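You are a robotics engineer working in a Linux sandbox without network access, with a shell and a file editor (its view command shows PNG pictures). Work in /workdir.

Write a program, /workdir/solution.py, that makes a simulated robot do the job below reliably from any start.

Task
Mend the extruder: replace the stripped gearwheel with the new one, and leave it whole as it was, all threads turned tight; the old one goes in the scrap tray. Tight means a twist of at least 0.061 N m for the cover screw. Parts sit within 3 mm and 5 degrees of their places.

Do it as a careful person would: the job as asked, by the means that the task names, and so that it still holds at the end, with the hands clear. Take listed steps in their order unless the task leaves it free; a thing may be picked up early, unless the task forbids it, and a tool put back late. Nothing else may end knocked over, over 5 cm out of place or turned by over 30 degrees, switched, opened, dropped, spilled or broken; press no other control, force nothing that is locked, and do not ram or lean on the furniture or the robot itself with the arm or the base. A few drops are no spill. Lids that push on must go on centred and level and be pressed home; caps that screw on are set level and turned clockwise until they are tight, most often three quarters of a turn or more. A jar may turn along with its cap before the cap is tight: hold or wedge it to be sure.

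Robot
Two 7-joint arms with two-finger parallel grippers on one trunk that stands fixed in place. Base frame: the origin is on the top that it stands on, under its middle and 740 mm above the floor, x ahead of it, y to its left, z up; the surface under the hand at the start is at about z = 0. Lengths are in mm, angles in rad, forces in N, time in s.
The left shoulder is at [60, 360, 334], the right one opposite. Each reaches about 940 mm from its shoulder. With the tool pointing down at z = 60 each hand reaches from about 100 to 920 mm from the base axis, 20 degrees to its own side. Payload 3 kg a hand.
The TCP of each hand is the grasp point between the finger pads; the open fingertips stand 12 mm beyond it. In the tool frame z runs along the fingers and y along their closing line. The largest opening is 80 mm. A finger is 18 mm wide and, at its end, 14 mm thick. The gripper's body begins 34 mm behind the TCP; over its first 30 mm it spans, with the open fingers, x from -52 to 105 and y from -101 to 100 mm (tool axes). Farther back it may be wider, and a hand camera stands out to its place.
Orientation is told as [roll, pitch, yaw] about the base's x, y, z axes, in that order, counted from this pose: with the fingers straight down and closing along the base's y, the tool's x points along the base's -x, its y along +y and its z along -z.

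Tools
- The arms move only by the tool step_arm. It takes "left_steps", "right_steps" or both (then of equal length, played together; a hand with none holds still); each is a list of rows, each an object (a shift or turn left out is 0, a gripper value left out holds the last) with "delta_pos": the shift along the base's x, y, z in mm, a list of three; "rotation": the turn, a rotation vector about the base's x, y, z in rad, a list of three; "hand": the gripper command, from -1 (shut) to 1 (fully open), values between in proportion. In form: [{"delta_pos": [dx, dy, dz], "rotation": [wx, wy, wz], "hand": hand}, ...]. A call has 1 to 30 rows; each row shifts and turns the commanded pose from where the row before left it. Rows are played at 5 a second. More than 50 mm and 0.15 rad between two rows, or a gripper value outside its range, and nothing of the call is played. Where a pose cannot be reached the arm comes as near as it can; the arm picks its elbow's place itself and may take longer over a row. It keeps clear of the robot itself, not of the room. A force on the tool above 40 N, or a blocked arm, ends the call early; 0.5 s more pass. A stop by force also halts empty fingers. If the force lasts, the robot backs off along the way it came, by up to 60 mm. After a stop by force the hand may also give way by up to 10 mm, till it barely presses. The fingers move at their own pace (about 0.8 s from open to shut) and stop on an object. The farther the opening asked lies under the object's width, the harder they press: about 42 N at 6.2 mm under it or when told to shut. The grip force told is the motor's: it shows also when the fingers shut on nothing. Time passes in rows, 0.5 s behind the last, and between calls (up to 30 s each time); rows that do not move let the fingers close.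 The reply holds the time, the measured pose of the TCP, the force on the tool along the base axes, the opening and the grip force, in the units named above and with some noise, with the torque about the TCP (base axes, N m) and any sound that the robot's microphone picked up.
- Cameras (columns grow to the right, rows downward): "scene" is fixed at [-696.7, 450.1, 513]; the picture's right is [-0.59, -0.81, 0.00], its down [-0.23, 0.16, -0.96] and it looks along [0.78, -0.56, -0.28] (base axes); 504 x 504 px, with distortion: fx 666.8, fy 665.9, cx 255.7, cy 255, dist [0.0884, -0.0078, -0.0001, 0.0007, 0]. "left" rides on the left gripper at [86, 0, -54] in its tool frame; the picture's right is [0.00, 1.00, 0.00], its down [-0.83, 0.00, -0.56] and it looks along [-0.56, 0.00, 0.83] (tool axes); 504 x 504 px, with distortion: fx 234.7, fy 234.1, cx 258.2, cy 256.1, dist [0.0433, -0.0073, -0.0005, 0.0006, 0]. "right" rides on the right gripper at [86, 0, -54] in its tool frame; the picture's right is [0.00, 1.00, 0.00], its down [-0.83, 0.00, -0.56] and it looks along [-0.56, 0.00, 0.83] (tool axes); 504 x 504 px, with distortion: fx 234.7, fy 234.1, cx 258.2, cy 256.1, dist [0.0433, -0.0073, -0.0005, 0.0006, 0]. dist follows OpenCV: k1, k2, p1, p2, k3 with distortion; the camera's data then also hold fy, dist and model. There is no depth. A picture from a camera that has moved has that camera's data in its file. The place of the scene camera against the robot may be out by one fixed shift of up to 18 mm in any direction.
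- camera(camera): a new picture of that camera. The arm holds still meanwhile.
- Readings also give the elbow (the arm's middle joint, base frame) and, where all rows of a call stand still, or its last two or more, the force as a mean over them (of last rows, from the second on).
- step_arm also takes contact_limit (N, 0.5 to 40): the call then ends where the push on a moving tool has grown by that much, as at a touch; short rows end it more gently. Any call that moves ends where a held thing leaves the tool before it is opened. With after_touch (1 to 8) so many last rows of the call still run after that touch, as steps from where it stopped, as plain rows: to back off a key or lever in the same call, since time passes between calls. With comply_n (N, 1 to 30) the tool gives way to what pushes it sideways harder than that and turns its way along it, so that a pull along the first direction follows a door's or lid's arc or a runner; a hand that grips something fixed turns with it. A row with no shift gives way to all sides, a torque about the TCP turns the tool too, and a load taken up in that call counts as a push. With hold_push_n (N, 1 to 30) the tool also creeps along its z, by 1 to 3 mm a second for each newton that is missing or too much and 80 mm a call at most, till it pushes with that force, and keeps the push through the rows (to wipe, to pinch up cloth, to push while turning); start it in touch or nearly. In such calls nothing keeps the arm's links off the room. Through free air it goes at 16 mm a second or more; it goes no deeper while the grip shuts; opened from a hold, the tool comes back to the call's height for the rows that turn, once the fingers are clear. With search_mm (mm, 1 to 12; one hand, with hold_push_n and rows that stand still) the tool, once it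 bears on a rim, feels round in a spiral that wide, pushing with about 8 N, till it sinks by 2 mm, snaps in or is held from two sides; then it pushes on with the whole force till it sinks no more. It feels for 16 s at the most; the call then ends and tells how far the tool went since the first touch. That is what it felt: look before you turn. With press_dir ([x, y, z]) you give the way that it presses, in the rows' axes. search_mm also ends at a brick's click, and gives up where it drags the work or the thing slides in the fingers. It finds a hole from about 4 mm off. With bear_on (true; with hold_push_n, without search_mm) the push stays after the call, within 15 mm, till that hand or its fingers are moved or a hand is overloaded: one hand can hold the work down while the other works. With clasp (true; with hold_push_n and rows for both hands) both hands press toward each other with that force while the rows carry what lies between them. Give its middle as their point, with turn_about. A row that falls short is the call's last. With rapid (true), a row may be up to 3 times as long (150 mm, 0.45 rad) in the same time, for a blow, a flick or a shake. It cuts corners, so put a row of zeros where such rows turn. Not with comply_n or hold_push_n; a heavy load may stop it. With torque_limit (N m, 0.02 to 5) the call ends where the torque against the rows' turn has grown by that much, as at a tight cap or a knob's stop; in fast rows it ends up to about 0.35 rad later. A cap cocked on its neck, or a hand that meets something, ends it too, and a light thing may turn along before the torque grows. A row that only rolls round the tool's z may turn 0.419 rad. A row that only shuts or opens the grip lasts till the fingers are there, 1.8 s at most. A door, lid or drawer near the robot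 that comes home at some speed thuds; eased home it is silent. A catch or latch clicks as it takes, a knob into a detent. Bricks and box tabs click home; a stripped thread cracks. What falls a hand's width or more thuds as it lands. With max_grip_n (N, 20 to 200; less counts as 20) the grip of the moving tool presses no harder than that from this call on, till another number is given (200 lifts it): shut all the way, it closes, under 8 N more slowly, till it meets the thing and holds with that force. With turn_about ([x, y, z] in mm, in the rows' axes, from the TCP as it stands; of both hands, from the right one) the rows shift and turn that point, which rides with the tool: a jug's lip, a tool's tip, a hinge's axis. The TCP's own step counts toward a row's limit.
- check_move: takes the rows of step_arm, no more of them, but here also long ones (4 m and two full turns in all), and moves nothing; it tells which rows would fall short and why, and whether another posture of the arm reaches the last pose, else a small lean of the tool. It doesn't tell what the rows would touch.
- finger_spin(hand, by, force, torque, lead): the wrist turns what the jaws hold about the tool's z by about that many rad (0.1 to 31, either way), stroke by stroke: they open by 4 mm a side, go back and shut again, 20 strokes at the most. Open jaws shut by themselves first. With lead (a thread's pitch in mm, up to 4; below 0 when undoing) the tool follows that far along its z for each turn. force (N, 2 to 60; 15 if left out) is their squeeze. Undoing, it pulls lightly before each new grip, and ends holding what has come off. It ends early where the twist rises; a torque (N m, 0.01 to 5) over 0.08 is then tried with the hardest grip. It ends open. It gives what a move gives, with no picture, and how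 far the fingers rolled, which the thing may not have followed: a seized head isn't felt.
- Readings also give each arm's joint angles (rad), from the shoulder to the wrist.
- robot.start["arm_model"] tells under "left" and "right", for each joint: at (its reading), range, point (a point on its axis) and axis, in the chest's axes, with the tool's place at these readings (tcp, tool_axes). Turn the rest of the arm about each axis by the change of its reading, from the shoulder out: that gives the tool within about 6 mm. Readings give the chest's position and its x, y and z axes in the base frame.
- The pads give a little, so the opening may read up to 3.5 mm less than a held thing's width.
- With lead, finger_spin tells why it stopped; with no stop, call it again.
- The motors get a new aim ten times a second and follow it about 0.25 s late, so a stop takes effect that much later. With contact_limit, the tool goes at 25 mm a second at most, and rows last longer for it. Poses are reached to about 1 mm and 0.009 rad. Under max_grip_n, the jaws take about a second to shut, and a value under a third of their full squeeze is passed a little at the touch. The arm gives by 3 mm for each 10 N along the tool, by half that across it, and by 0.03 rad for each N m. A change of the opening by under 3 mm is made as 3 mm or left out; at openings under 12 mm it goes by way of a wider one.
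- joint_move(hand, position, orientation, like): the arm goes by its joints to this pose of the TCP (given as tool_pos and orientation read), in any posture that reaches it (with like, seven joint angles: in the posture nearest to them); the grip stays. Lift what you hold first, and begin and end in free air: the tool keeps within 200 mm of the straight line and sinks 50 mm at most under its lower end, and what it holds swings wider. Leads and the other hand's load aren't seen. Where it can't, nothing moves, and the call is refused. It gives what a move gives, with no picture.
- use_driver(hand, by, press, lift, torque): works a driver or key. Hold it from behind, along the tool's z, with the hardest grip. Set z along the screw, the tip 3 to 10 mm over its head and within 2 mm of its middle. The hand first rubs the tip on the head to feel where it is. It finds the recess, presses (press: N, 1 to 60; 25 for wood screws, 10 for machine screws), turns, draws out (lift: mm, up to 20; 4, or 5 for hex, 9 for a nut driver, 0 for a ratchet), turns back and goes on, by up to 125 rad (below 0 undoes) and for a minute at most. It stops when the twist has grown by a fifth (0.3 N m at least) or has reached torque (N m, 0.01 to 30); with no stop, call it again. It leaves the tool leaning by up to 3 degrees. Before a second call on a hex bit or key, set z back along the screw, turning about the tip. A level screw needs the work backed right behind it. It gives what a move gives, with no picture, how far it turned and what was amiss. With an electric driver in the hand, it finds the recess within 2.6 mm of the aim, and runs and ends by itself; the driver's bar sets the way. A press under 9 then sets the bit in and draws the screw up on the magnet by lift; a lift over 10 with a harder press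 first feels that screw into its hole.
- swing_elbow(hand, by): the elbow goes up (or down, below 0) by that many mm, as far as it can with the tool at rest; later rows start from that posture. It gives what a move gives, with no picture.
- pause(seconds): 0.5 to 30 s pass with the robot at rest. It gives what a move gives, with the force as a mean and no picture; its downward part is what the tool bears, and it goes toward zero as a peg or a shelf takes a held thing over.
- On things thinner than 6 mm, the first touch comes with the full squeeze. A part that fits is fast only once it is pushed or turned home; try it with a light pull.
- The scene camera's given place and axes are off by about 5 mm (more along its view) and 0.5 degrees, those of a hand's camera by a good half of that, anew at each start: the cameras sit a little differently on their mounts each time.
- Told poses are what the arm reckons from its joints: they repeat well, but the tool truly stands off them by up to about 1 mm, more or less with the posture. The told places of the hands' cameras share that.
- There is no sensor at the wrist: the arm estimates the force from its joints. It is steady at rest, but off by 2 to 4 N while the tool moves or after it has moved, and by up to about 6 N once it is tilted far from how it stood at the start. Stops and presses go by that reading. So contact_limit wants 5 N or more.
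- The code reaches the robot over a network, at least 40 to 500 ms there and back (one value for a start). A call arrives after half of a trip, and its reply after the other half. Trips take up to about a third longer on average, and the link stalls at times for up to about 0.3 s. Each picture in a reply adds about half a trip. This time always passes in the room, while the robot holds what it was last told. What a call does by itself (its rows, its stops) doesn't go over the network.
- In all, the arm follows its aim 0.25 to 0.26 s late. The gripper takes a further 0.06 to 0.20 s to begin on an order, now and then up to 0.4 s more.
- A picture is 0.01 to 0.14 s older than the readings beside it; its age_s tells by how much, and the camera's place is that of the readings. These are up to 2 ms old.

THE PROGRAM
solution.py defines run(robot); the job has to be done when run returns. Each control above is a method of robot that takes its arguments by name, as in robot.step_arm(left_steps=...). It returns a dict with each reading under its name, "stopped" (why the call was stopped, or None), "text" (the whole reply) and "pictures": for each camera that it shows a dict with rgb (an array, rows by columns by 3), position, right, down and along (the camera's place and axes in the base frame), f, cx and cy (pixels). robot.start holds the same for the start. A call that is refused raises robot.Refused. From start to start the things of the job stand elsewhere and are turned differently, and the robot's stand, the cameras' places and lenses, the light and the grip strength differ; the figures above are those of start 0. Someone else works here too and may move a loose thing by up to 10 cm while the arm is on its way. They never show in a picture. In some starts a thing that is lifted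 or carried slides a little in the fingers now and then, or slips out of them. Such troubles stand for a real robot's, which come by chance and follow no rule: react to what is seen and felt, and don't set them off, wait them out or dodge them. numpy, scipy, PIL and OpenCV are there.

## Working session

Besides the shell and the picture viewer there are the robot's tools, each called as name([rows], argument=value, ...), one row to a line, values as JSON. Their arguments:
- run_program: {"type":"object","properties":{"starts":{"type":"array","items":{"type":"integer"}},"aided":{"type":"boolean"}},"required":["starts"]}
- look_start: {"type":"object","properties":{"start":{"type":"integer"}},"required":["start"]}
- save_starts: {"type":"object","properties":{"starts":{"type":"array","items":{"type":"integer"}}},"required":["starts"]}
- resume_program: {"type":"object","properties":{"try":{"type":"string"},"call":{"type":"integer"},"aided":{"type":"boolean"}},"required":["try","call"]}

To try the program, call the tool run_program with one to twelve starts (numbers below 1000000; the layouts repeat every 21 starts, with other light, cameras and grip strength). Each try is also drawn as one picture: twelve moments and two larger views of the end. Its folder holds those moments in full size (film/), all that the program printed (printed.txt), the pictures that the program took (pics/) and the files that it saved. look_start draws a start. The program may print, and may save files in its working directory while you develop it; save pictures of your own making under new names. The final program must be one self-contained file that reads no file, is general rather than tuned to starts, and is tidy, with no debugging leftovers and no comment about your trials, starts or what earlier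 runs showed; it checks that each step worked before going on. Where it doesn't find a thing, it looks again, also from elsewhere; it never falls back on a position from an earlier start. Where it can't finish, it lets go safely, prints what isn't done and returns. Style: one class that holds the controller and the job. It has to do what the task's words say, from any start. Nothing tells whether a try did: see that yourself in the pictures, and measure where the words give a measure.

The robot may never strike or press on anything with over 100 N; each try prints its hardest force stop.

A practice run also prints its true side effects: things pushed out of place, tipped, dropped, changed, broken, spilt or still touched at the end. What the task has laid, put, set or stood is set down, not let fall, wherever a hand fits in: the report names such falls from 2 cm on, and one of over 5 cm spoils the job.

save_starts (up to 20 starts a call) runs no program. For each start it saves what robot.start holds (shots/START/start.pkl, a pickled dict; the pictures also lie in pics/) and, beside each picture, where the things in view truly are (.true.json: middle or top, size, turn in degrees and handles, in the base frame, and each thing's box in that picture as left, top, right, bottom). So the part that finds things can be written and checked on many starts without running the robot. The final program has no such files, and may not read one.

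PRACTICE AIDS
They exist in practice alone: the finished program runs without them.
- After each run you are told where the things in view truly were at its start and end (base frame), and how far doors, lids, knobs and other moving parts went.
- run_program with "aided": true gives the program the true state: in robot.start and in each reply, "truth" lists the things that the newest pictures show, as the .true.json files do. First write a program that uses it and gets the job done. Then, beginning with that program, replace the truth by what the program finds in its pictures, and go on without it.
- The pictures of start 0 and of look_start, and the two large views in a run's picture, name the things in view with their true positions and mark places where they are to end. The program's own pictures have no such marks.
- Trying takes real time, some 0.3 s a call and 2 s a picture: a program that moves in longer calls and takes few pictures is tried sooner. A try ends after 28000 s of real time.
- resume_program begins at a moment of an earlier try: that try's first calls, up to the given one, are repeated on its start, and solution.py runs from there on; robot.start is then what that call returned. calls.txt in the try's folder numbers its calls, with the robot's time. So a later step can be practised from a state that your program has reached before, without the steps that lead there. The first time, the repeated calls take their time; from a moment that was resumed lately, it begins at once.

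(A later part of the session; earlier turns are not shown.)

```bash
cd /workdir && sed -n 1,420p src/job.py
```

```text
    # ------------------------------------------------------------------ looking about

    def look_at(self, point, yaw=None, tilt=0.3, distance=135):
        """A picture of the point from a clear side, as near as may be to this yaw and tilt of the hand."""
        options = grid(np.arange(-4.8, 0.5, 0.2), np.arange(-0.2, 0.7, 0.2), distance * np.array([1, 1.25, 1.6, 2.1]))
        frames = turned(options[:, 0], options[:, 1]) @ FINGERS_DOWN
        cameras = point - options[:, 2:] * (frames @ CAMERA_AXIS)
        sight = point + np.arange(35, 135, 10)[:, None, None] * unit(cameras - point)
        hidden = self.gaps(sight, self.obstacles).min(0) < 12
        costs = (4 * np.abs(options[:, 0] - (self.aim[3] if yaw is None else yaw)) + 15 * np.abs(options[:, 1] - tilt)
                 + 12 * options[:, 2] / distance + 25 * hidden)
        self.approach(np.c_[cameras - frames @ CAMERA_PLACE, options[:, :2]], costs)
        return self.picture()

    def other_side(self):
        """A yaw from which a thing looks different than from this one."""
        return self.aim[3] + (1.6 if self.aim[3] < -2 else -1.6)

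    def survey(self, poses=OVERVIEWS):
        """Picture the bench from above, and note what has to be kept clear of."""
        self.overviews = [self.picture() for pose in poses if self.travel(np.array(pose, float))]
        require(len(self.overviews) > 1, "the bench could not be looked over")
        self.note_surroundings()

    def look_for(self, shape, place, note, tilt=0.3):
        """Look closely at a thing, or else search the bench for it, and note its place. Tells whether it was found."""
        for attempt in range(4):
            if attempt % 2:
                self.survey(OVERVIEWS if attempt == 1 else OVERVIEWS + MORE_OVERVIEWS)
                origin, axes = self.search(self.overviews, shape, place[0][2], FLAT, place[0]) or place
                place = origin, axes @ turned(np.pi * (axes[:, 0] @ place[1][:, 0] < 0))
                note(place)
            picture = self.look_at(place[0] + shape.top * UP, -1.5 * attempt if attempt else None, tilt)
            found, seen = self.fit([self.past_load(picture)], shape.edges, place, reach=10)
            if seen[0] > 0.6:
                note(found)
                return True
        return False

    def note_surroundings(self):
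        for name, colour in (("red driver", RED), ("blue driver", BLUE)):
            spot = self.find_driver(self.overviews, colour)
            if spot is not None:
                self.obstacles[name] = (np.r_[spot, 112], np.eye(3), np.array([0, 0, 30]), 12.5)
                self.obstacles[name + " socket"] = (np.r_[spot, 40], np.eye(3), np.array([0, 0, 40]), 9)
        foot = self.find_leaflet(self.overviews)
        if foot is not None:
            axes = turned(foot[1], 0.47)
            self.obstacles["leaflet"] = (np.r_[foot[0], 0] + axes @ [30, 0, 150], axes, np.array([30, 218, 150]), 0)
        tray = self.search(self.overviews, TRAY, TRAY_TOP)
        if tray is not None:
            self.note_tray(tray)

    def note_tray(self, place):
        self.tray = place
        self.obstacles["tray"] = (place[0] - 13 * UP, place[1], np.array([42, 35, 5]), 8)

    def note_extruder(self, place):
        self.extruder = origin, axes = place
        self.obstacles["base plate"] = (origin - 76 * UP, axes, np.array([65, 50, 3]), 0)
        self.obstacles["body"] = (origin - 51 * UP, axes, np.array([35, 22, 26]), 0)
        self.obstacles["shaft"] = (self.seat() + 19 * UP, axes, np.array([0, 0, 9]), 4)
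        for index, screw in enumerate(SCREWS):
            self.obstacles[f"post {index}"] = (origin + axes @ screw - 22 * UP, axes, np.array([0, 0, 7]), 5.5)

    def note_cover(self, place):
        self.cover = origin, axes = place
        self.obstacles["cover"] = (origin - 7.5 * axes[:, 2], axes, np.array([33, 18, 5.5]), 2)
        self.obstacles["screws"] = (origin + 5 * axes[:, 2], axes, np.array([27, 0, 0.5]), 4.3)

    def note_closed(self, place):
        self.note_extruder(place)
        self.note_cover(place)

    def note_gear(self, name, place):
        self.gears[name] = origin, axes = place
        self.obstacles[name] = (disc(place), axes, np.zeros(3), 13.5)
        self.obstacles[name + " shaft"] = (origin + 16 * axes[:, 2], axes, np.array([0, 0, 12]), 4)

    def seat(self):
        """Where the end of a gearwheel's stub belongs."""
        return self.extruder[0] + self.extruder[1] @ BUSH - 7 * UP

    def find_extruder(self):
        """Find the closed extruder, and learn from all sides of it how the camera sits on the hand."""
        self.obstacles["unseen"] = (np.array([350, -300, 0]), np.eye(3), np.array([500, 700, 280]), 0)
        self.survey()
        if not {"red driver", "leaflet", "tray"} <= set(self.obstacles):
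            self.survey(MORE_OVERVIEWS + OVERVIEWS)
        del self.obstacles["unseen"]
        for _ in range(3):
            place = self.search(self.overviews, COVER, COVER_TOP)
            if place is not None:
                self.note_closed(place)
                pictures = [self.look_at(place[0], yaw, tilt) for yaw, tilt in ALL_SIDES]
                place, seen = self.fit_either_way(pictures, COVER.edges, place, reach=16)
                if np.median(seen) > 0.55:
                    place, _ = self.fit(pictures + self.overviews, COVER.edges, place, reach=14, calibrate=True)
                    self.note_closed(place)
                    self.mount_slack = np.zeros(6)
                    self.note_surroundings()
                    require(self.tray is not None, "the scrap tray was not found")
                    return
            self.survey(MORE_OVERVIEWS + OVERVIEWS)
        raise RuntimeError("the extruder was not found")

    # ------------------------------------------------------------------ picking up and setting down

    def lost_load(self):
        return self.held is not None and self.width < self.held_width - 5

    def load_weight(self):
        return -self.call("pause", seconds=0.5)["left_contact_force"][2]

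    def hold(self, place, points, widths):
        """Shut the fingers on the thing at this place, which has these points. Tells whether they have it."""
        self.held_width = self.grip(0)
        if not widths[0] < self.held_width < widths[1]:
            return False
        self.held_points = points
        self.note_held(place)
        return True

    def in_hand(self, place):
        """A place, told in the tool frame."""
        frame = self.measured_frame()
        return (place[0] - self.measured()[:3]) @ frame, frame.T @ place[1]

    def note_held(self, place):
        self.held = self.in_hand(place)
        self.load = self.held_points @ self.held[1].T + self.held[0]

    def held_place(self):
        frame = self.measured_frame()
        return self.measured()[:3] + frame @ self.held[0], frame @ self.held[1]

    def release(self, rise=31):
        """Open the fingers as far as they were before they shut, and draw them up."""
        self.grip(self.last_opening)
        self.held, self.load = None, NO_POINTS
        self.move(raised(self.aim, rise), step=7)

    def held_heading(self):
        """The heading at which the held thing is set without a turn of the hand."""
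        return self.aim[3] - heading(self.held[1].T @ FINGERS_DOWN)

    def poses_to_set(self, origins, headings):
        """Hand poses that would put the held thing at these origins and headings, as upright as the hand can lean."""
        hand = self.held[1].T @ FINGERS_DOWN
        tilt = np.clip(np.arctan2(-hand[2, 0], hand[2, 2]), -0.44, 0.75)
        poses = hand_poses(np.atleast_2d(origins), np.atleast_1d(headings) + heading(hand), tilt)
        poses[:, :3] -= tool_frame(poses) @ self.held[0]
        return poses

    def poses_to_rest(self, spots, headings):
        """The same, with the held thing's lowest point as high as the spots."""
        poses = self.poses_to_set(spots, headings)
        poses[:, 2] = spots[:, 2] - (self.load @ tool_frame(poses[0])[2]).min()
        return poses

    def lower(self, pose, beyond=0.0, slow_from=0.0):
        """Go down to the pose and beyond it, till something is touched. Returns the height left above the pose."""
        stopped = self.aim[2] > pose[2] + slow_from + 1 and self.move(raised(pose, slow_from), step=5, contact_limit=8)
        if slow_from and not stopped:
            self.move(raised(pose, -beyond), step=1, contact_limit=6)
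        return self.measured()[2] - pose[2]

    def feel_home(self, pose, depth, spread, tries):
        """Lower the held thing at one likely spot round the pose after another, till it goes in and is pressed home.

        It lies depth mm high where it misses. spread tells how far off it may be, ahead of the hand and to its side.
        """
        spots = grid(np.arange(-4, 4.1, 0.2), np.arange(-4, 4.1, 0.2), [0])
        chance = np.exp(-0.5 * length(spots[:, :2] / spread) ** 2)
        spots = spots @ turned(pose[3]).T
        for _ in range(tries):
            target = pose + np.r_[spots[chance.argmax()], 0, 0]
            if not self.move(raised(target, depth + 4), step=4, contact_limit=8):
                self.settle()
            left = self.lower(target, 2, depth + 4)
            if left < depth - 1.2:
                self.move(raised(target, -6), step=1, contact_limit=10)
            if self.lost_load() or self.measured()[2] < pose[2] + 0.4 * depth:
                return not self.lost_load()
            away = length(spots[:, :2] + pose[:2] - self.measured()[:2])
            chance *= 1 - 0.9 * np.exp(-(away / 0.9) ** 4)
            if left < 5:  # part of the way in, so the spot is close by
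                chance *= 0.1 + np.exp(-(away / 1.5) ** 2)
            chance *= 1 - 0.3 * np.exp(-(length(spots[:, :2] + pose[:2] - target[:2]) / 0.5) ** 2)
            self.move(np.r_[self.aim[:2], pose[2] + depth + 4, pose[3:]], step=4)
        return False

    def free_spots(self, size):
        """Hand poses that would rest the held thing on a bare patch of that size, and what speaks against each."""
        headings = heading(self.extruder[1]) + np.arange(8) * np.pi / 4
        spots = grid(np.arange(30, 400, 8), np.arange(-450, 20, 8), [0], headings)
        usable = (self.gaps(spots[:, :3], self.obstacles) > 30) & (length(spots[:, :2] - LEFT_SHOULDER[:2]) > 390)
        spots, headings = spots[usable, :3], spots[usable, 3]
        poses = self.poses_to_rest(spots, headings)
        footprints = grid(*np.linspace(-0.5, 0.5, 7) * np.c_[[*size]], [0]) @ turned(headings).transpose(0, 2, 1)
        free = on_map(self.bare_bench(self.overviews), spots[:, None] + 0.85 * footprints).min(1)
        room = self.robot_clearance(poses, SHOULDER_ANGLES)
        costs = (length((spots - self.aim[:3])[:, :2]) / 18 - 4 * np.log(free.clip(1, 20)) + 200 * (free < 1)
                 + (60 - room).clip(0) / 6 + (90 - spots[:, 0]).clip(0) / 12)
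        for name, wanted in ((NEW, 120), ("leaflet", 90), ("red driver socket", 100), ("blue driver socket", 100)):
            costs += (wanted - self.gaps(spots, {name})).clip(0) / 5
        best = np.argsort(costs + 1000 * (room < 4))[:2000]
        best = best[self.gaps(spots[best, None] + footprints[best], self.obstacles).min(1) > 10]
        return poses[best], costs[best]

    def set_aside(self, size, see_held):
        """Set the held thing down on a free spot of the bench. Returns its place, or None if the hand has lost it."""
        poses, costs = self.free_spots(size)
        next_grips = poses * [1, 1, 1, 1, -1] + [0, 0, 0, 0, 0.3]
        costs += 15 * (self.clearance(next_grips, (), SHOULDER_ANGLES) < 4)
        for tries_left in (2, 1, 0):
            pose = self.approach(poses, costs, 24, ())
            if self.lost_load():
                return None
            require(pose is not None, "there is no free place to set it down")
            see_held()
            below = self.held_place()[0] * [1, 1, 0]
            on_something = self.lower(self.poses_to_rest(below[None], self.held_heading())[0], 8, 12) > 2.8
            if self.lost_load():
                return None
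            if not (on_something and tries_left):
                break
            costs += 100 * (length((poses - pose)[:, :2]) < 50)
            self.move(raised(self.aim, 24), step=6)
        place = self.held_place()
        self.release()
        return place

    # ------------------------------------------------------------------ the screws

    def see_closed_extruder(self):
        shape = COVER._replace(edges=cover_edges(self.lifts))
        require(self.look_for(shape, self.extruder, self.note_closed), "the closed extruder was not found")

    def see_screws(self):
        """Look at the screws from the side, and note how far each stands above its seat."""
        sides = heading(self.extruder[1]) + np.pi * np.arange(-2.5, 2)
        sides = sides[(sides > -4.4) & (sides < 0.6)]
        for _ in range(2):
            pictures = [self.look_at(self.extruder[0], sides[np.abs(sides - self.aim[3]).argmin()], -0.1)]
            place, seen = self.fit(pictures, cover_edges(self.lifts), self.extruder)
            if seen[0] > 0.55:
                break
            self.see_closed_extruder()
        self.note_closed(place)
        lifts = self.screw_lifts(pictures, place)
        self.lifts = np.where(lifts > 3.3, SCREW_TRAVEL, lifts.clip(0))

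    def screw_grip(self, index):
        return self.extruder[0] + self.extruder[1] @ SCREWS[index] + SCREW_GRIP * UP

    def stroke_ends(self, spot, shoulders=None):
        """The two hand poses at the ends of the longest clear turn of the fingers round this spot."""
        poses = np.array([[*spot, yaw, 0.0] for yaw in np.arange(-5.4, 0.8, 0.05)])
        if shoulders is None:
            self.turn_right_shoulder(poses)
        clear = np.minimum(*(self.clearance(raised(poses, height), ON_COVER, shoulders) for height in (0, 22))) > 4
        ends = np.flatnonzero(np.diff(np.r_[False, clear, False])).reshape(-1, 2)
        return poses[ends[np.diff(ends).argmax()] - [0, 1]] if len(ends) else poses[[0, 0]]

    def hover_over_screw(self, index, way):
        """Go to just above a screw. Returns the ends of a stroke that undoes it, or, with a way of -1, does it up."""
        self.set_opening(SCREW_OPENING)
        for _ in range(14):
            first, last = self.stroke_ends(self.screw_grip(index))[::way]
            require(abs(last[3] - first[3]) > 0.3, "there is no room to turn a cover screw")
            if not self.travel(raised(first, 22), [first, last]):
                continue
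            place = self.confirm(cover_edges(self.lifts), self.extruder)
            if place is None:
                self.see_closed_extruder()
                if length(self.screw_grip(index) - first[:3]) > 3 or not self.travel(raised(first, 22)):
                    continue
            self.note_closed(place or self.extruder)
            first[:3] = last[:3] = self.screw_grip(index)
            return first, last
        raise RuntimeError("a cover screw is out of reach")

    def turn_screw(self, index, turns):
        """Turn a screw with the fingers, stroke by stroke; turns above zero undo it.

        Tells whether, having been done up, it then stood a test of its twist.
        """
        first, last = self.hover_over_screw(index, 1 if turns > 0 else -1)
        strokes = int(np.ceil(2 * np.pi * turns / (last[3] - first[3])))
        last[3] = first[3] + 2 * np.pi * turns / strokes
        heights = self.lifts[index] + PITCH * turns * np.arange(strokes + 1) / strokes
        starts, ends = heights.clip(0, SCREW_TRAVEL), heights[1:].clip(0, SCREW_TRAVEL + 1)
        plan = [(start, end, {}) for start, end in zip(starts, ends)]
        why = None
        if turns < 0 and self.lifts[index] < SEATED:
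            plan += [(0, 0, {"torque_limit": TEST_TWIST})] * 3
        self.move(raised(first, 14), step=5)
        if self.lower(raised(first, heights[0])) < 2:
            for start, end, test in plan:
                self.move(raised(first, start), step=52)
                if not 4.5 < self.grip(0) < 10:
                    break
                why = self.move(raised(last, end), step=26 if test else 52, **test)
                self.grip(SCREW_OPENING)
                self.lifts[index] = min(end, SCREW_TRAVEL)
                if why:
                    break
        self.release(first[2] + 22 - self.aim[2])
        return "torque" in (why or "")

    def undo_screws(self):
        for index in (0, 1):
            for _ in range(4):
                self.turn_screw(index, (SCREW_TRAVEL - self.lifts[index]) / PITCH + 2)
                self.see_screws()
                if self.lifts[index] == SCREW_TRAVEL:
                    break
            else:
                raise RuntimeError("a cover screw did not come undone")

    def tighten_screws(self):
        """Run both screws down, then turn on till the fingers slip on their heads, and test the twist."""
        for index in (0, 1):
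            for _ in range(4):
                self.turn_screw(index, -self.lifts[index] / PITCH - 1)
                self.see_screws()
                if self.lifts[index] < SEATED:
                    break
            else:
                raise RuntimeError("a cover screw did not go down")
        tight = [any(self.turn_screw(index, -self.lifts[index] / PITCH - 1) for _ in range(3)) for index in (1, 0)]
        self.see_screws()
        require(all(tight) and self.lifts.max() < SEATED, "a cover screw could not be shown to be tight")

    # ------------------------------------------------------------------ the cover

    @staticmethod
    def cover_grasps(place, options):
        """Hand poses for two edges of the cover, from rows of offset along it, turn from its heading, and tilt."""
        origin, axes = place
        offset, turn, tilt = options.T
        lines = turned(turn)[:, :, 1] @ axes.T
        points = origin - 4 * axes[:, 2] + offset[:, None] * axes[:, 0]
        poses = hand_poses(points, np.arctan2(-lines[:, 0], lines[:, 1]), tilt)
        poses[:, 2] = np.maximum(poses[:, 2] + 4 - COVER_GRIP, 1.2) + finger_depth(tilt)
        return poses

    def grip_cover(self, also_at=None):
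        """Take the cover by its sides or ends, so that it can be set level, here and at a second place.

        Tells whether the hand has it.
        """
        axes = self.cover[1]
        level, tilts = axes[2, 2] > UPRIGHT, np.arange(-0.4, 0.75, 0.1)
        ways = [(1, 40, grid([0, -8, 8], [0, np.pi], tilts)), (0, 70, grid([0], [-np.pi / 2, np.pi / 2], tilts))]
        ways.sort(key=lambda way: (max(abs(axes[2, way[0]]), 0.25), way[0] != self.across))
        for across, size, options in ways:
            if abs(axes[2, across]) > 0.72:
                continue
            self.set_opening(min(size + 16, 80))
            grasps = self.cover_grasps(self.cover, options)
            needed = options[:, 2] - np.arctan2(turned(grasps[:, 3])[:, :, 0] @ axes[:, 2], axes[2, 2])
            costs = (np.abs(options) @ [0.3, 0, 15 if level else 3] + overtilt(needed)
                     + 12 * (self.clearance(grasps, ["cover", "screws"], SHOULDER_ANGLES) < 1.5))
            later = self.cover_grasps(also_at, options) if level and also_at is not None else None
            pose = self.approach(grasps, costs, 28, ["cover", "screws", "base plate", "tray"], later)
            if pose is None:
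                continue
            place = self.confirm(cover_edges(self.lifts), self.cover) if level else self.cover
            if place is None:
                return False
            self.note_cover(place)
            pose = self.cover_grasps(place, options)[length(grasps - pose).argmin()]
            self.move(raised(pose, 25), step=5)
            left = self.lower(pose)
            if 1.5 < left < 8.5:  # a finger stands on something beside the cover
                self.move(raised(self.aim, 1.5))
            if left < 8.5 and self.hold(self.squared(place, across), COVER_POINTS, (size - 4, size + 5)):
                del self.obstacles["cover"], self.obstacles["screws"]
                return True
            self.failed.append(pose)
            self.release()
        return False

    def squared(self, place, across):
        """The place of a thing once the fingers have centred it and set this axis of it along their closing line."""
        (origin, axes), line = place, self.measured_frame()[:, 1]
        turn = Rotation.from_rotvec(np.cross(axes[:, across], line) * np.sign(axes[:, across] @ line))
        return origin - (origin - self.measured()[:3]) @ line * line, turn.as_matrix() @ axes

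    def see_held_cover(self):
        """Measure how the cover sits in the fingers, and tell by how much it has sunk in them.

        A large slide is believed only if it fits far better than a small one.
        """
        pictures, (origin, axes) = [self.picture()], self.held_place()
        near, near_seen = self.fit(pictures, COVER.edges, (origin, axes), [1, 1, 0.4, 0.02, 0.02, 0.01], 6)
        fits = [self.fit(pictures, COVER.edges, (origin - drop * UP, axes), [3, 3, 3, 0.08, 0.08, 0.03], 11)
                for drop in ((0, 6, 12) if near_seen[0] < 0.55 else (0,))]
        slid, slid_seen = max(fits, key=lambda fit: fit[1][0])
        if slid_seen[0] > max(near_seen[0] + 0.12, 0.35):
            self.note_held(slid)
        elif near_seen[0] > 0.15:
            self.note_held(near)
        return origin[2] - self.held_place()[0][2]

    def seat_cover(self):
        """From just above the extruder, put the held cover on. Tells whether it went on; if not, it stays held."""
        pose = self.poses_to_set(self.extruder[0], heading(self.extruder[1]))[0]
        self.move(raised(pose, 20), step=5)
        if not self.feel_home(pose, 5, (1.0, 0.9), 14):
            self.move(raised(pose, 28), step=6)
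            return False
        self.lifts = np.full(2, SCREW_TRAVEL)
        self.note_cover(self.extruder)
        self.release(pose[2] + 32 - self.aim[2])
        return True
```

```bash
cd /workdir && sed -n 420,810p src/job.py
```

```text
    def make_reachable(self):
        """Where the arm cannot work on both screws, shift the extruder a little, clear of the things round it."""
        origin, axes = self.extruder
        yaws = np.arange(-4.8, 0.4, 0.2)

        def room(shift):
            spots = [np.tile(self.screw_grip(index) + shift, (len(yaws), 1)) for index in (0, 1)]
            return min(np.median(self.robot_clearance(hand_poses(spot, yaws, 0), SHOULDER_ANGLES)) for spot in spots)

        if room(0) < 10:
            plate = box_surface((-65, 65, -50, 50, -76, -75), 10) @ axes.T + origin
            others = set(self.obstacles) - {"base plate", *ON_COVER}
            shifts = [shift for shift in grid(np.arange(-36, 37, 4), np.arange(-36, 37, 4), [0])
                      if length(shift) < 40 and self.gaps(plate + shift, others).min() > 4]
            self.shift_extruder((origin + max(shifts, key=room, default=0), axes))

    def shift_extruder(self, place):
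        """Carry the closed extruder by its cover, just above the bench, to this place. Tells whether it is there."""
        for tries_left in (3, 2, 1, 0):
            off, turn = place[0] - self.extruder[0], wrap(heading(place[1]) - heading(self.extruder[1]))
            there = length(off) < 2.5 and abs(turn) < 0.07
            if there or length(off) > 48 or not tries_left:
                return there
            if self.grip_cover(place):
                start = self.aim
                end = np.r_[place[0] + turned(turn) @ (start[:3] - self.cover[0]), start[3] + turn, start[4]]
                if self.play([*between(start, raised(start, 7), 2), *between(raised(start, 7), raised(end, 7), 4)]):
                    self.failed.append(start)
                self.move(np.r_[self.aim[:2], end[2], self.aim[3:]], step=1)
                origin, axes = self.held_place()
                self.note_closed((np.r_[origin[:2], COVER_TOP], turned(heading(axes))))
                self.release()
            self.see_closed_extruder()

    def put_back_extruder(self):
        require(self.shift_extruder(self.home), "the extruder could not be set where it stood")

    def lift_off_cover(self):
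        """Take the cover off the extruder. Tells whether it came away alone and well held; if not, it is put back."""
        if not self.grip_cover():
            self.see_closed_extruder()
            require(self.grip_cover(), "the cover could not be gripped")
        pose, self.across = self.aim, int(self.width < 55)
        stuck = any(self.move(raised(pose, height), step=step, contact_limit=13) or self.load_weight() > HEAVY
                    for height, step in ((12, 1.2), (28, 5)))
        if stuck and not self.lost_load():
            self.move(pose, step=1.2, contact_limit=25)
            self.note_cover(self.extruder)
            self.release()
            return False
        self.lifts = np.zeros(2)
        sunk = self.see_held_cover()
        return self.lost_load() or not (sunk > COVER_SLIDE and self.seat_cover())

    def see_cover(self, place):
        """Look from two sides for the loose cover about this place, and note how it lies. Tells whether it is there."""
        self.note_cover(place)
        origin, axes = place
        if axes[2, 2] > 0.9:
            pictures = [self.look_at(origin), self.look_at(origin, self.other_side(), 0.1)]
        else:
            facing = (np.arctan2(-axes[1, 2], -axes[0, 2]) + 5.3) % (2 * np.pi) - 5.3
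            pictures = [self.look_at(origin, facing + aside, tilt) for aside, tilt in ((-0.4, 0.2), (0.4, -0.2))]
        self.lifts = np.full(2, SCREW_TRAVEL * (origin[2] > COVER_TOP - 5))  # the extruder's posts push the screws up
        place, seen = self.fit_either_way(pictures, cover_edges(self.lifts), place, LOOSE, 12)
        if there := seen.mean() > 0.63:
            self.note_cover(place)
        return there

    def find_cover(self):
        """Find the loose cover where it was set down, or else wherever it has got to."""
        last_seen = self.cover[0]
        if self.see_cover(self.cover):
            return
        for poses in (OVERVIEWS, OVERVIEWS + MORE_OVERVIEWS):
            self.survey(poses)
            for height in (COVER_LEGS + 2, COVER_TOP + 5, 35, 62):
                place = self.search(self.overviews, COVER, height, LOOSE, last_seen)
                if place is not None and self.see_cover(place):
                    return
        raise RuntimeError("the cover was not found with its top showing")

    def pick_up_cover(self, also_at=None):
        """Fetch the loose cover; where it sinks in the fingers, set it down and take it anew.

        Tells whether it lay level and is held deep, as it must be to be put on.
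        """
        for _ in range(6):
            self.find_cover()
            if not self.grip_cover(also_at):
                continue
            pose, (origin, axes) = self.aim, self.cover
            self.move(raised(pose, 28), step=6)
            self.lifts = np.zeros(2)
            if self.see_held_cover() < COVER_SLIDE and not self.lost_load():
                return axes[2, 2] > UPRIGHT and origin[2] - pose[2] + finger_depth(pose[4]) > COVER_GRIP - COVER_SLIDE
            if not self.lost_load():
                self.lower(pose)
            self.note_cover(self.cover)
            self.release()
        raise RuntimeError("the cover could not be picked up")

    def lay_cover_aside(self):
        """Set the held cover down on a free spot; if it slips out of the fingers, fetch it again."""
        for _ in range(4):
            place = self.set_aside((70, 60), self.see_held_cover)
            if place is not None:
                return self.note_cover((np.r_[place[0][:2], COVER_LEGS], turned(heading(place[1]))))
            origin, axes = self.held_place()
            self.release(15)
            over_body = (np.abs((origin - self.extruder[0]) @ self.extruder[1])[:2] < [30, 18]).all()
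            self.note_cover((np.r_[origin[:2], COVER_TOP + 3 if over_body else COVER_LEGS], turned(heading(axes))))
            self.pick_up_cover()
        raise RuntimeError("the cover kept slipping out of the fingers")

    def take_off_cover(self):
        for _ in range(7):
            self.undo_screws()
            self.survey()
            self.first_overviews = self.overviews
            self.note_gear(NEW, (np.r_[self.gear_spots(None)[0][:2], 0], np.eye(3)))
            if self.lift_off_cover():
                break
        else:
            raise RuntimeError("the cover did not come off")
        self.lay_cover_aside()

    def put_on_cover(self):
        for _ in range(5):
            self.see_open_extruder(OPEN_EXTRUDER)
            origin, axes = self.extruder
            well_held = self.pick_up_cover(self.extruder)
            if well_held and self.approach(self.poses_to_set(origin, heading(axes)), 0, 28, ON_COVER) is not None:
                self.see_held_cover()
                if self.seat_cover():
                    del self.obstacles[NEW], self.obstacles[NEW + " shaft"]
                    return
            self.lay_cover_aside()
            self.fit_new_gear()
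        raise RuntimeError("the cover did not go on")

    # ------------------------------------------------------------------ the gearwheels

    def see_open_extruder(self, shape):
        require(self.look_for(shape, self.extruder, self.note_extruder, 0.5), "the open extruder was not found")

    def gear_spots(self, last_seen):
        """Points at which the pictures of the bench suggest a gearwheel, the likeliest first."""
        colours, shown = self.bench_maps(self.overviews, lambda image: colourfulness(image, 1.5), 15.0)
        score = self.roundness(self.overviews) - (mean_where(colours, shown) - 0.3).clip(0, 0.3)
        if last_seen is not None:
            score += 6 * self.changes(self.first_overviews, self.overviews).clip(0, 0.1)
            score -= length(BENCH - last_seen[:2]) / 1000
        points = np.dstack([BENCH, np.full(BENCH.shape[:2], DISC_MIDDLE)])
        score[self.gaps(points, {"cover", "red driver socket", "blue driver socket", "leaflet", "body"}) < 6] = -1
        return [np.r_[spot, DISC_MIDDLE] for spot in peaks(score, -0.9, 7)]

    def see_gear(self, name, point):
        """Look from above and aslant for this gearwheel near the point, and note it. Tells whether it is there."""
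        pictures = []
        for side in (None, self.other_side()):
            pictures += [self.look_at(point, side, 0.6), self.look_at(point, tilt=-0.1)]
            place, score = self.gear_near(pictures, point)
            if not GEAR_HINT < score < GEAR_PLAIN:
                break
        least = GEAR_SEEN - 0.12 * self.is_seated(place)
        if score < least or (self.brownness(pictures, place) > 0.19) != (name == OLD):
            return False
        self.note_gear(name, place)
        self.gear_pictures = pictures
        return True

    def find_gear(self, name):
        """Find a gearwheel where it was seen last, or else wherever it has got to."""
        last_seen = disc(self.gears[name])
        if name in self.obstacles and self.see_gear(name, last_seen):
            return
        for poses in [OVERVIEWS, OVERVIEWS + MORE_OVERVIEWS] * 2:
            self.survey(poses)
            spots = self.gear_spots(last_seen)
            spots.insert(2, self.seat() + 15 * UP)
            for point in spots:
                self.note_gear(name, gear_place(point, np.eye(3)))
                if self.see_gear(name, point):
                    return
        raise RuntimeError(f"the {name} was not found")

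    def gear_grasps(self, place, options):
        """Hand poses for the rim of a gearwheel, from rows of yaw, tilt and offset ahead of the hand."""
        origin, axes = place
        yaw, tilt, offset = options.T
        if axes[2, 2] > UPRIGHT:
            height = 8.5 - 2.5 * np.abs(tilt).clip(0, 0.6) + finger_depth(tilt) - DISC_MIDDLE
            reach = (5 * np.sin(tilt) + offset)[:, None] * turned(yaw)[:, :, 0] + height[:, None] * UP
            return hand_poses(disc(place) + reach, yaw, tilt)
        poses = hand_poses(disc(place) + 8 * turned(yaw, tilt)[:, :, 2], yaw, tilt)
        poses[:, 2] = np.maximum(poses[:, 2], origin[2] + (GEAR_POINTS @ axes[2]).min() + 2 + finger_depth(tilt))
        return poses

    def gear_grasp_options(self, axes, close_to):
        """Rows of yaw, tilt and offset for taking a gearwheel so that it can be stood upright, and their costs."""
        tilts = np.arange(-0.5, 0.85, 0.1)
        if axes[2, 2] > UPRIGHT:
            options = grid(np.arange(-5.4, 0.8, 0.1), tilts, [0, -4, 4])
            at_seat = self.gear_grasps((self.seat(), np.eye(3)), options[::3])
            room = self.clearance(at_seat, close_to, SHOULDER_ANGLES).reshape(-1, len(tilts)).max(0)
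            return options, np.abs(options) @ [0, 10, 0.6] + 30 * np.isin(options[:, 1], tilts[room < 4])
        options = grid(heading(axes) + np.arange(40) * np.pi / 20, tilts, [0])
        aside = options[:, 0] - heading(axes)
        needed = options[:, 1] - np.arccos(axes[2, 2]) * np.sign(np.cos(aside))
        return options, (3 * np.abs(options[:, 1]) + 15 * np.abs(np.sin(aside))
                         + np.where(np.abs(np.sin(aside)) < 0.35, overtilt(needed), 60))

    def grip_gear(self, name):
        """Take a gearwheel by its rim and lift it. Tells whether the hand has it."""
        place, close_to = self.gears[name], [name, name + " shaft", *ON_GEAR]
        upness = place[1][2, 2]
        self.set_opening(GEAR_OPENING if upness > UPRIGHT else GEAR_OPENING + 6)
        options, costs = self.gear_grasp_options(place[1], close_to)
        grasps = self.gear_grasps(place, options)
        pose = self.approach(grasps, costs, 28, close_to)
        if pose is None:
            return False
        picture = self.picture()
        axis, lean_slack = (UP, 0) if upness > 0.996 else (place[1][:, 2], 0.05)
        if self.fit_gear([picture], disc(place), axis, [1, 1, 0, 0, 0, 0])[1] < GEAR_HINT:
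            self.failed.append(pose)
            return False
        place, _ = self.fit_gear(self.gear_pictures + [picture], disc(place), axis, [1, 1, 1] + [lean_slack] * 3)
        pose = self.gear_grasps(place, options[None, length(grasps - pose).argmin()])[0]
        left = self.lower(pose)
        hand, axes = turned(self.measured()[3]), place[1]
        middle = disc(place) - (disc(place) - self.measured()[:3]) @ hand[:, 1] * hand[:, 1]
        if abs(axes[:, 2] @ hand[:, 1]) < 0.35:  # the fingers set it square
            axes = turned(heading(hand), np.arctan2(axes[:, 2] @ hand[:, 0], axes[2, 2]))
        if left > 2.5 or not self.hold(gear_place(middle, axes), GEAR_POINTS, (18, 35)):
            self.failed.append(pose)
            self.release()
            return False
        del self.obstacles[name], self.obstacles[name + " shaft"]
        self.first_sight = self.sight_held_gear()
        self.gripped = self.held
        self.move(raised(self.aim, 10), step=3, contact_limit=12)
        self.move(raised(pose, 38 if place[0][2] > 30 else 24), step=6)
        return True

    def sight_held_gear(self):
        """How the gearwheel shows in the fingers, as told by gear_sitting, or None if it does not show well."""
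        held, frame = self.held_place(), self.measured_frame()
        place, score = self.fit_gear([self.picture()], disc(held), held[1][:, 2], [2.5, 0.4, 2.5, 0, 0.15, 0], frame)
        return gear_sitting(self.in_hand(place)) if score > GEAR_SEEN else None

    def see_held_gear(self):
        """Tell whether the gearwheel has slid in the fingers since they shut, and allow for it.

        A slide is believed only if it shows both against the grip as it was meant and as it was first seen.
        """
        sight = self.sight_held_gear()
        if sight is None or self.first_sight is None:
            return False
        changes = sight - [gear_sitting(self.gripped), self.first_sight]
        sizes = np.maximum(np.abs(changes[:, :2] @ [0.57, 0.82]) / 0.9, np.abs(wrap(changes[:, 2])) / 0.07)
        slid = sizes.min() > 1
        x, z, lean = changes[sizes.argmin()] * slid
        self.held = gear_place(disc(self.gripped) + [x, 0, z], turned(0.0, lean) @ self.gripped[1])
        self.note_held(self.held_place())
        return slid

    def let_go_of_gear(self, name):
        """After a gearwheel has left the fingers by itself: note about where, and get the hand clear."""
        self.gears[name] = self.held_place()
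        self.release(10)

    def in_tray(self, name):
        middle = (self.obstacles[name][0] - self.tray[0]) @ self.tray[1]
        return box_distance(middle + 10 * UP, np.array([44, 37, 10])) < 0

    def put_in_tray(self):
        """Set the held gearwheel down in the middle of the scrap tray."""
        for _ in range(3):
            headings = heading(self.tray[1]) + np.arange(0, 2 * np.pi, 0.2)
            spots = np.tile(self.tray[0] - TRAY_DEPTH * UP, (len(headings), 1))
            pose = self.approach(self.poses_to_rest(spots, headings), 0, 50, ["tray"])
            if self.lost_load():
                return self.let_go_of_gear(OLD)
            place = None if pose is None else self.confirm(TRAY.edges, self.tray)
            if place is not None:
                self.see_held_gear()
                floor = place[0] - TRAY_DEPTH * UP
                self.lower(self.poses_to_rest(floor[None], self.held_heading())[0], 6, 10)
                self.note_gear(OLD, self.held_place())
                return self.release(45)
            self.look_for(TRAY, self.tray, self.note_tray)
        raise RuntimeError("the scrap tray could not be reached")

    def scrap_old_gear(self):
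        self.see_open_extruder(OPEN_EXTRUDER)
        self.note_gear(OLD, (self.seat(), np.eye(3)))
        for _ in range(7):
            self.find_gear(OLD)
            if self.in_tray(OLD):
                return
            if self.grip_gear(OLD):
                self.put_in_tray()
        raise RuntimeError("the stripped gearwheel did not get into the tray")

    def insert_gear(self):
        """Put the held gearwheel's stub into the bush. Tells whether it went home; the hand still holds it."""
        headings = np.arange(0, 2 * np.pi, 0.1)
        poses = self.poses_to_set(np.tile(self.seat(), (len(headings), 1)), headings)
        costs = np.abs(poses[:, 3] + np.pi / 2)
        for _ in range(3):
            pose = self.approach(poses, costs, 38, ON_GEAR)
            if pose is None:
                return False
            place = self.confirm(EMPTY_EXTRUDER.edges, self.extruder)
            if place is not None:
                break
            costs += 10 * (np.abs(poses[:, 3] - pose[3]) < 1)
        else:
            return False
        self.note_extruder(place)
        slid = self.see_held_gear()
        pose = self.poses_to_set(self.seat(), self.held_heading())[0]
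        self.move(raised(pose, 34), step=5)
        if self.feel_home(pose, 7, (1.4 if slid else 0.9, 0.7), 10):
            return True
        self.move(raised(pose, 38), step=6)
        return False

    def fit_new_gear(self):
        for _ in range(12):
            self.see_open_extruder(OPEN_EXTRUDER if self.is_seated(self.gears[NEW]) else EMPTY_EXTRUDER)
            self.find_gear(NEW)
            if self.is_seated(self.gears[NEW]):
                return
            upright = self.gears[NEW][1][2, 2] > UPRIGHT
            if not self.grip_gear(NEW):
                continue
            if upright and self.insert_gear():
                self.note_gear(NEW, self.held_place())
                self.release(38)
            elif self.lost_load() or (place := self.set_aside((50, 50), self.see_held_gear)) is None:
                self.let_go_of_gear(NEW)
            else:
                self.note_gear(NEW, place)
        raise RuntimeError("the new gearwheel did not go in")

    def is_seated(self, place):
        return length(place[0] - self.seat()) < 3.5 and place[1][2, 2] > 0.99

    # ------------------------------------------------------------------ the job

    def prepare(self):
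        lift = (450 - self.state["right_tool_pos"][2]) / 6
        self.call("step_arm", right_steps=[{"delta_pos": [0, 0, lift]}] * 6)
        self.move(np.r_[self.aim[:2], 380, self.aim[3:]])
        require(any(self.park_right_arm(angle) for angle in SHOULDER_ANGLES), "the right arm could not be parked")
        self.find_extruder()
        self.home = self.extruder
        self.make_reachable()

    def withdraw(self):
        """Set down whatever is still in the hand, and take the hand clear."""
        if self.held is not None:
            with contextlib.suppress(RuntimeError):
                self.set_aside((70, 60), lambda: None)
        if self.held is not None:
            if not self.lost_load():
                self.lower(raised(self.aim, 12 - self.aim[2]))
            self.release()
        if not self.travel(np.r_[OPEN_AIR, self.aim[3], 0]):
            self.move(raised(self.aim, 40), contact_limit=10)

    def run(self):
        steps = [("finding the extruder", self.prepare),
                 ("taking off the cover", self.take_off_cover),
                 ("scrapping the stripped gearwheel", self.scrap_old_gear),
                 ("fitting the new gearwheel", self.fit_new_gear),
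                 ("putting on the cover", self.put_on_cover),
                 ("tightening the screws", self.tighten_screws),
                 ("setting the extruder back in its place", self.put_back_extruder)]
        try:
            while steps:
                steps[0][1]()
                steps.pop(0)
            print("The extruder is mended.")
        except Exception as trouble:  # whatever it is, the hand must let go and get clear
            print(f"Stopped, as {trouble}. Not done: {', '.join(name for name, _ in steps)}.")
        self.withdraw()
```

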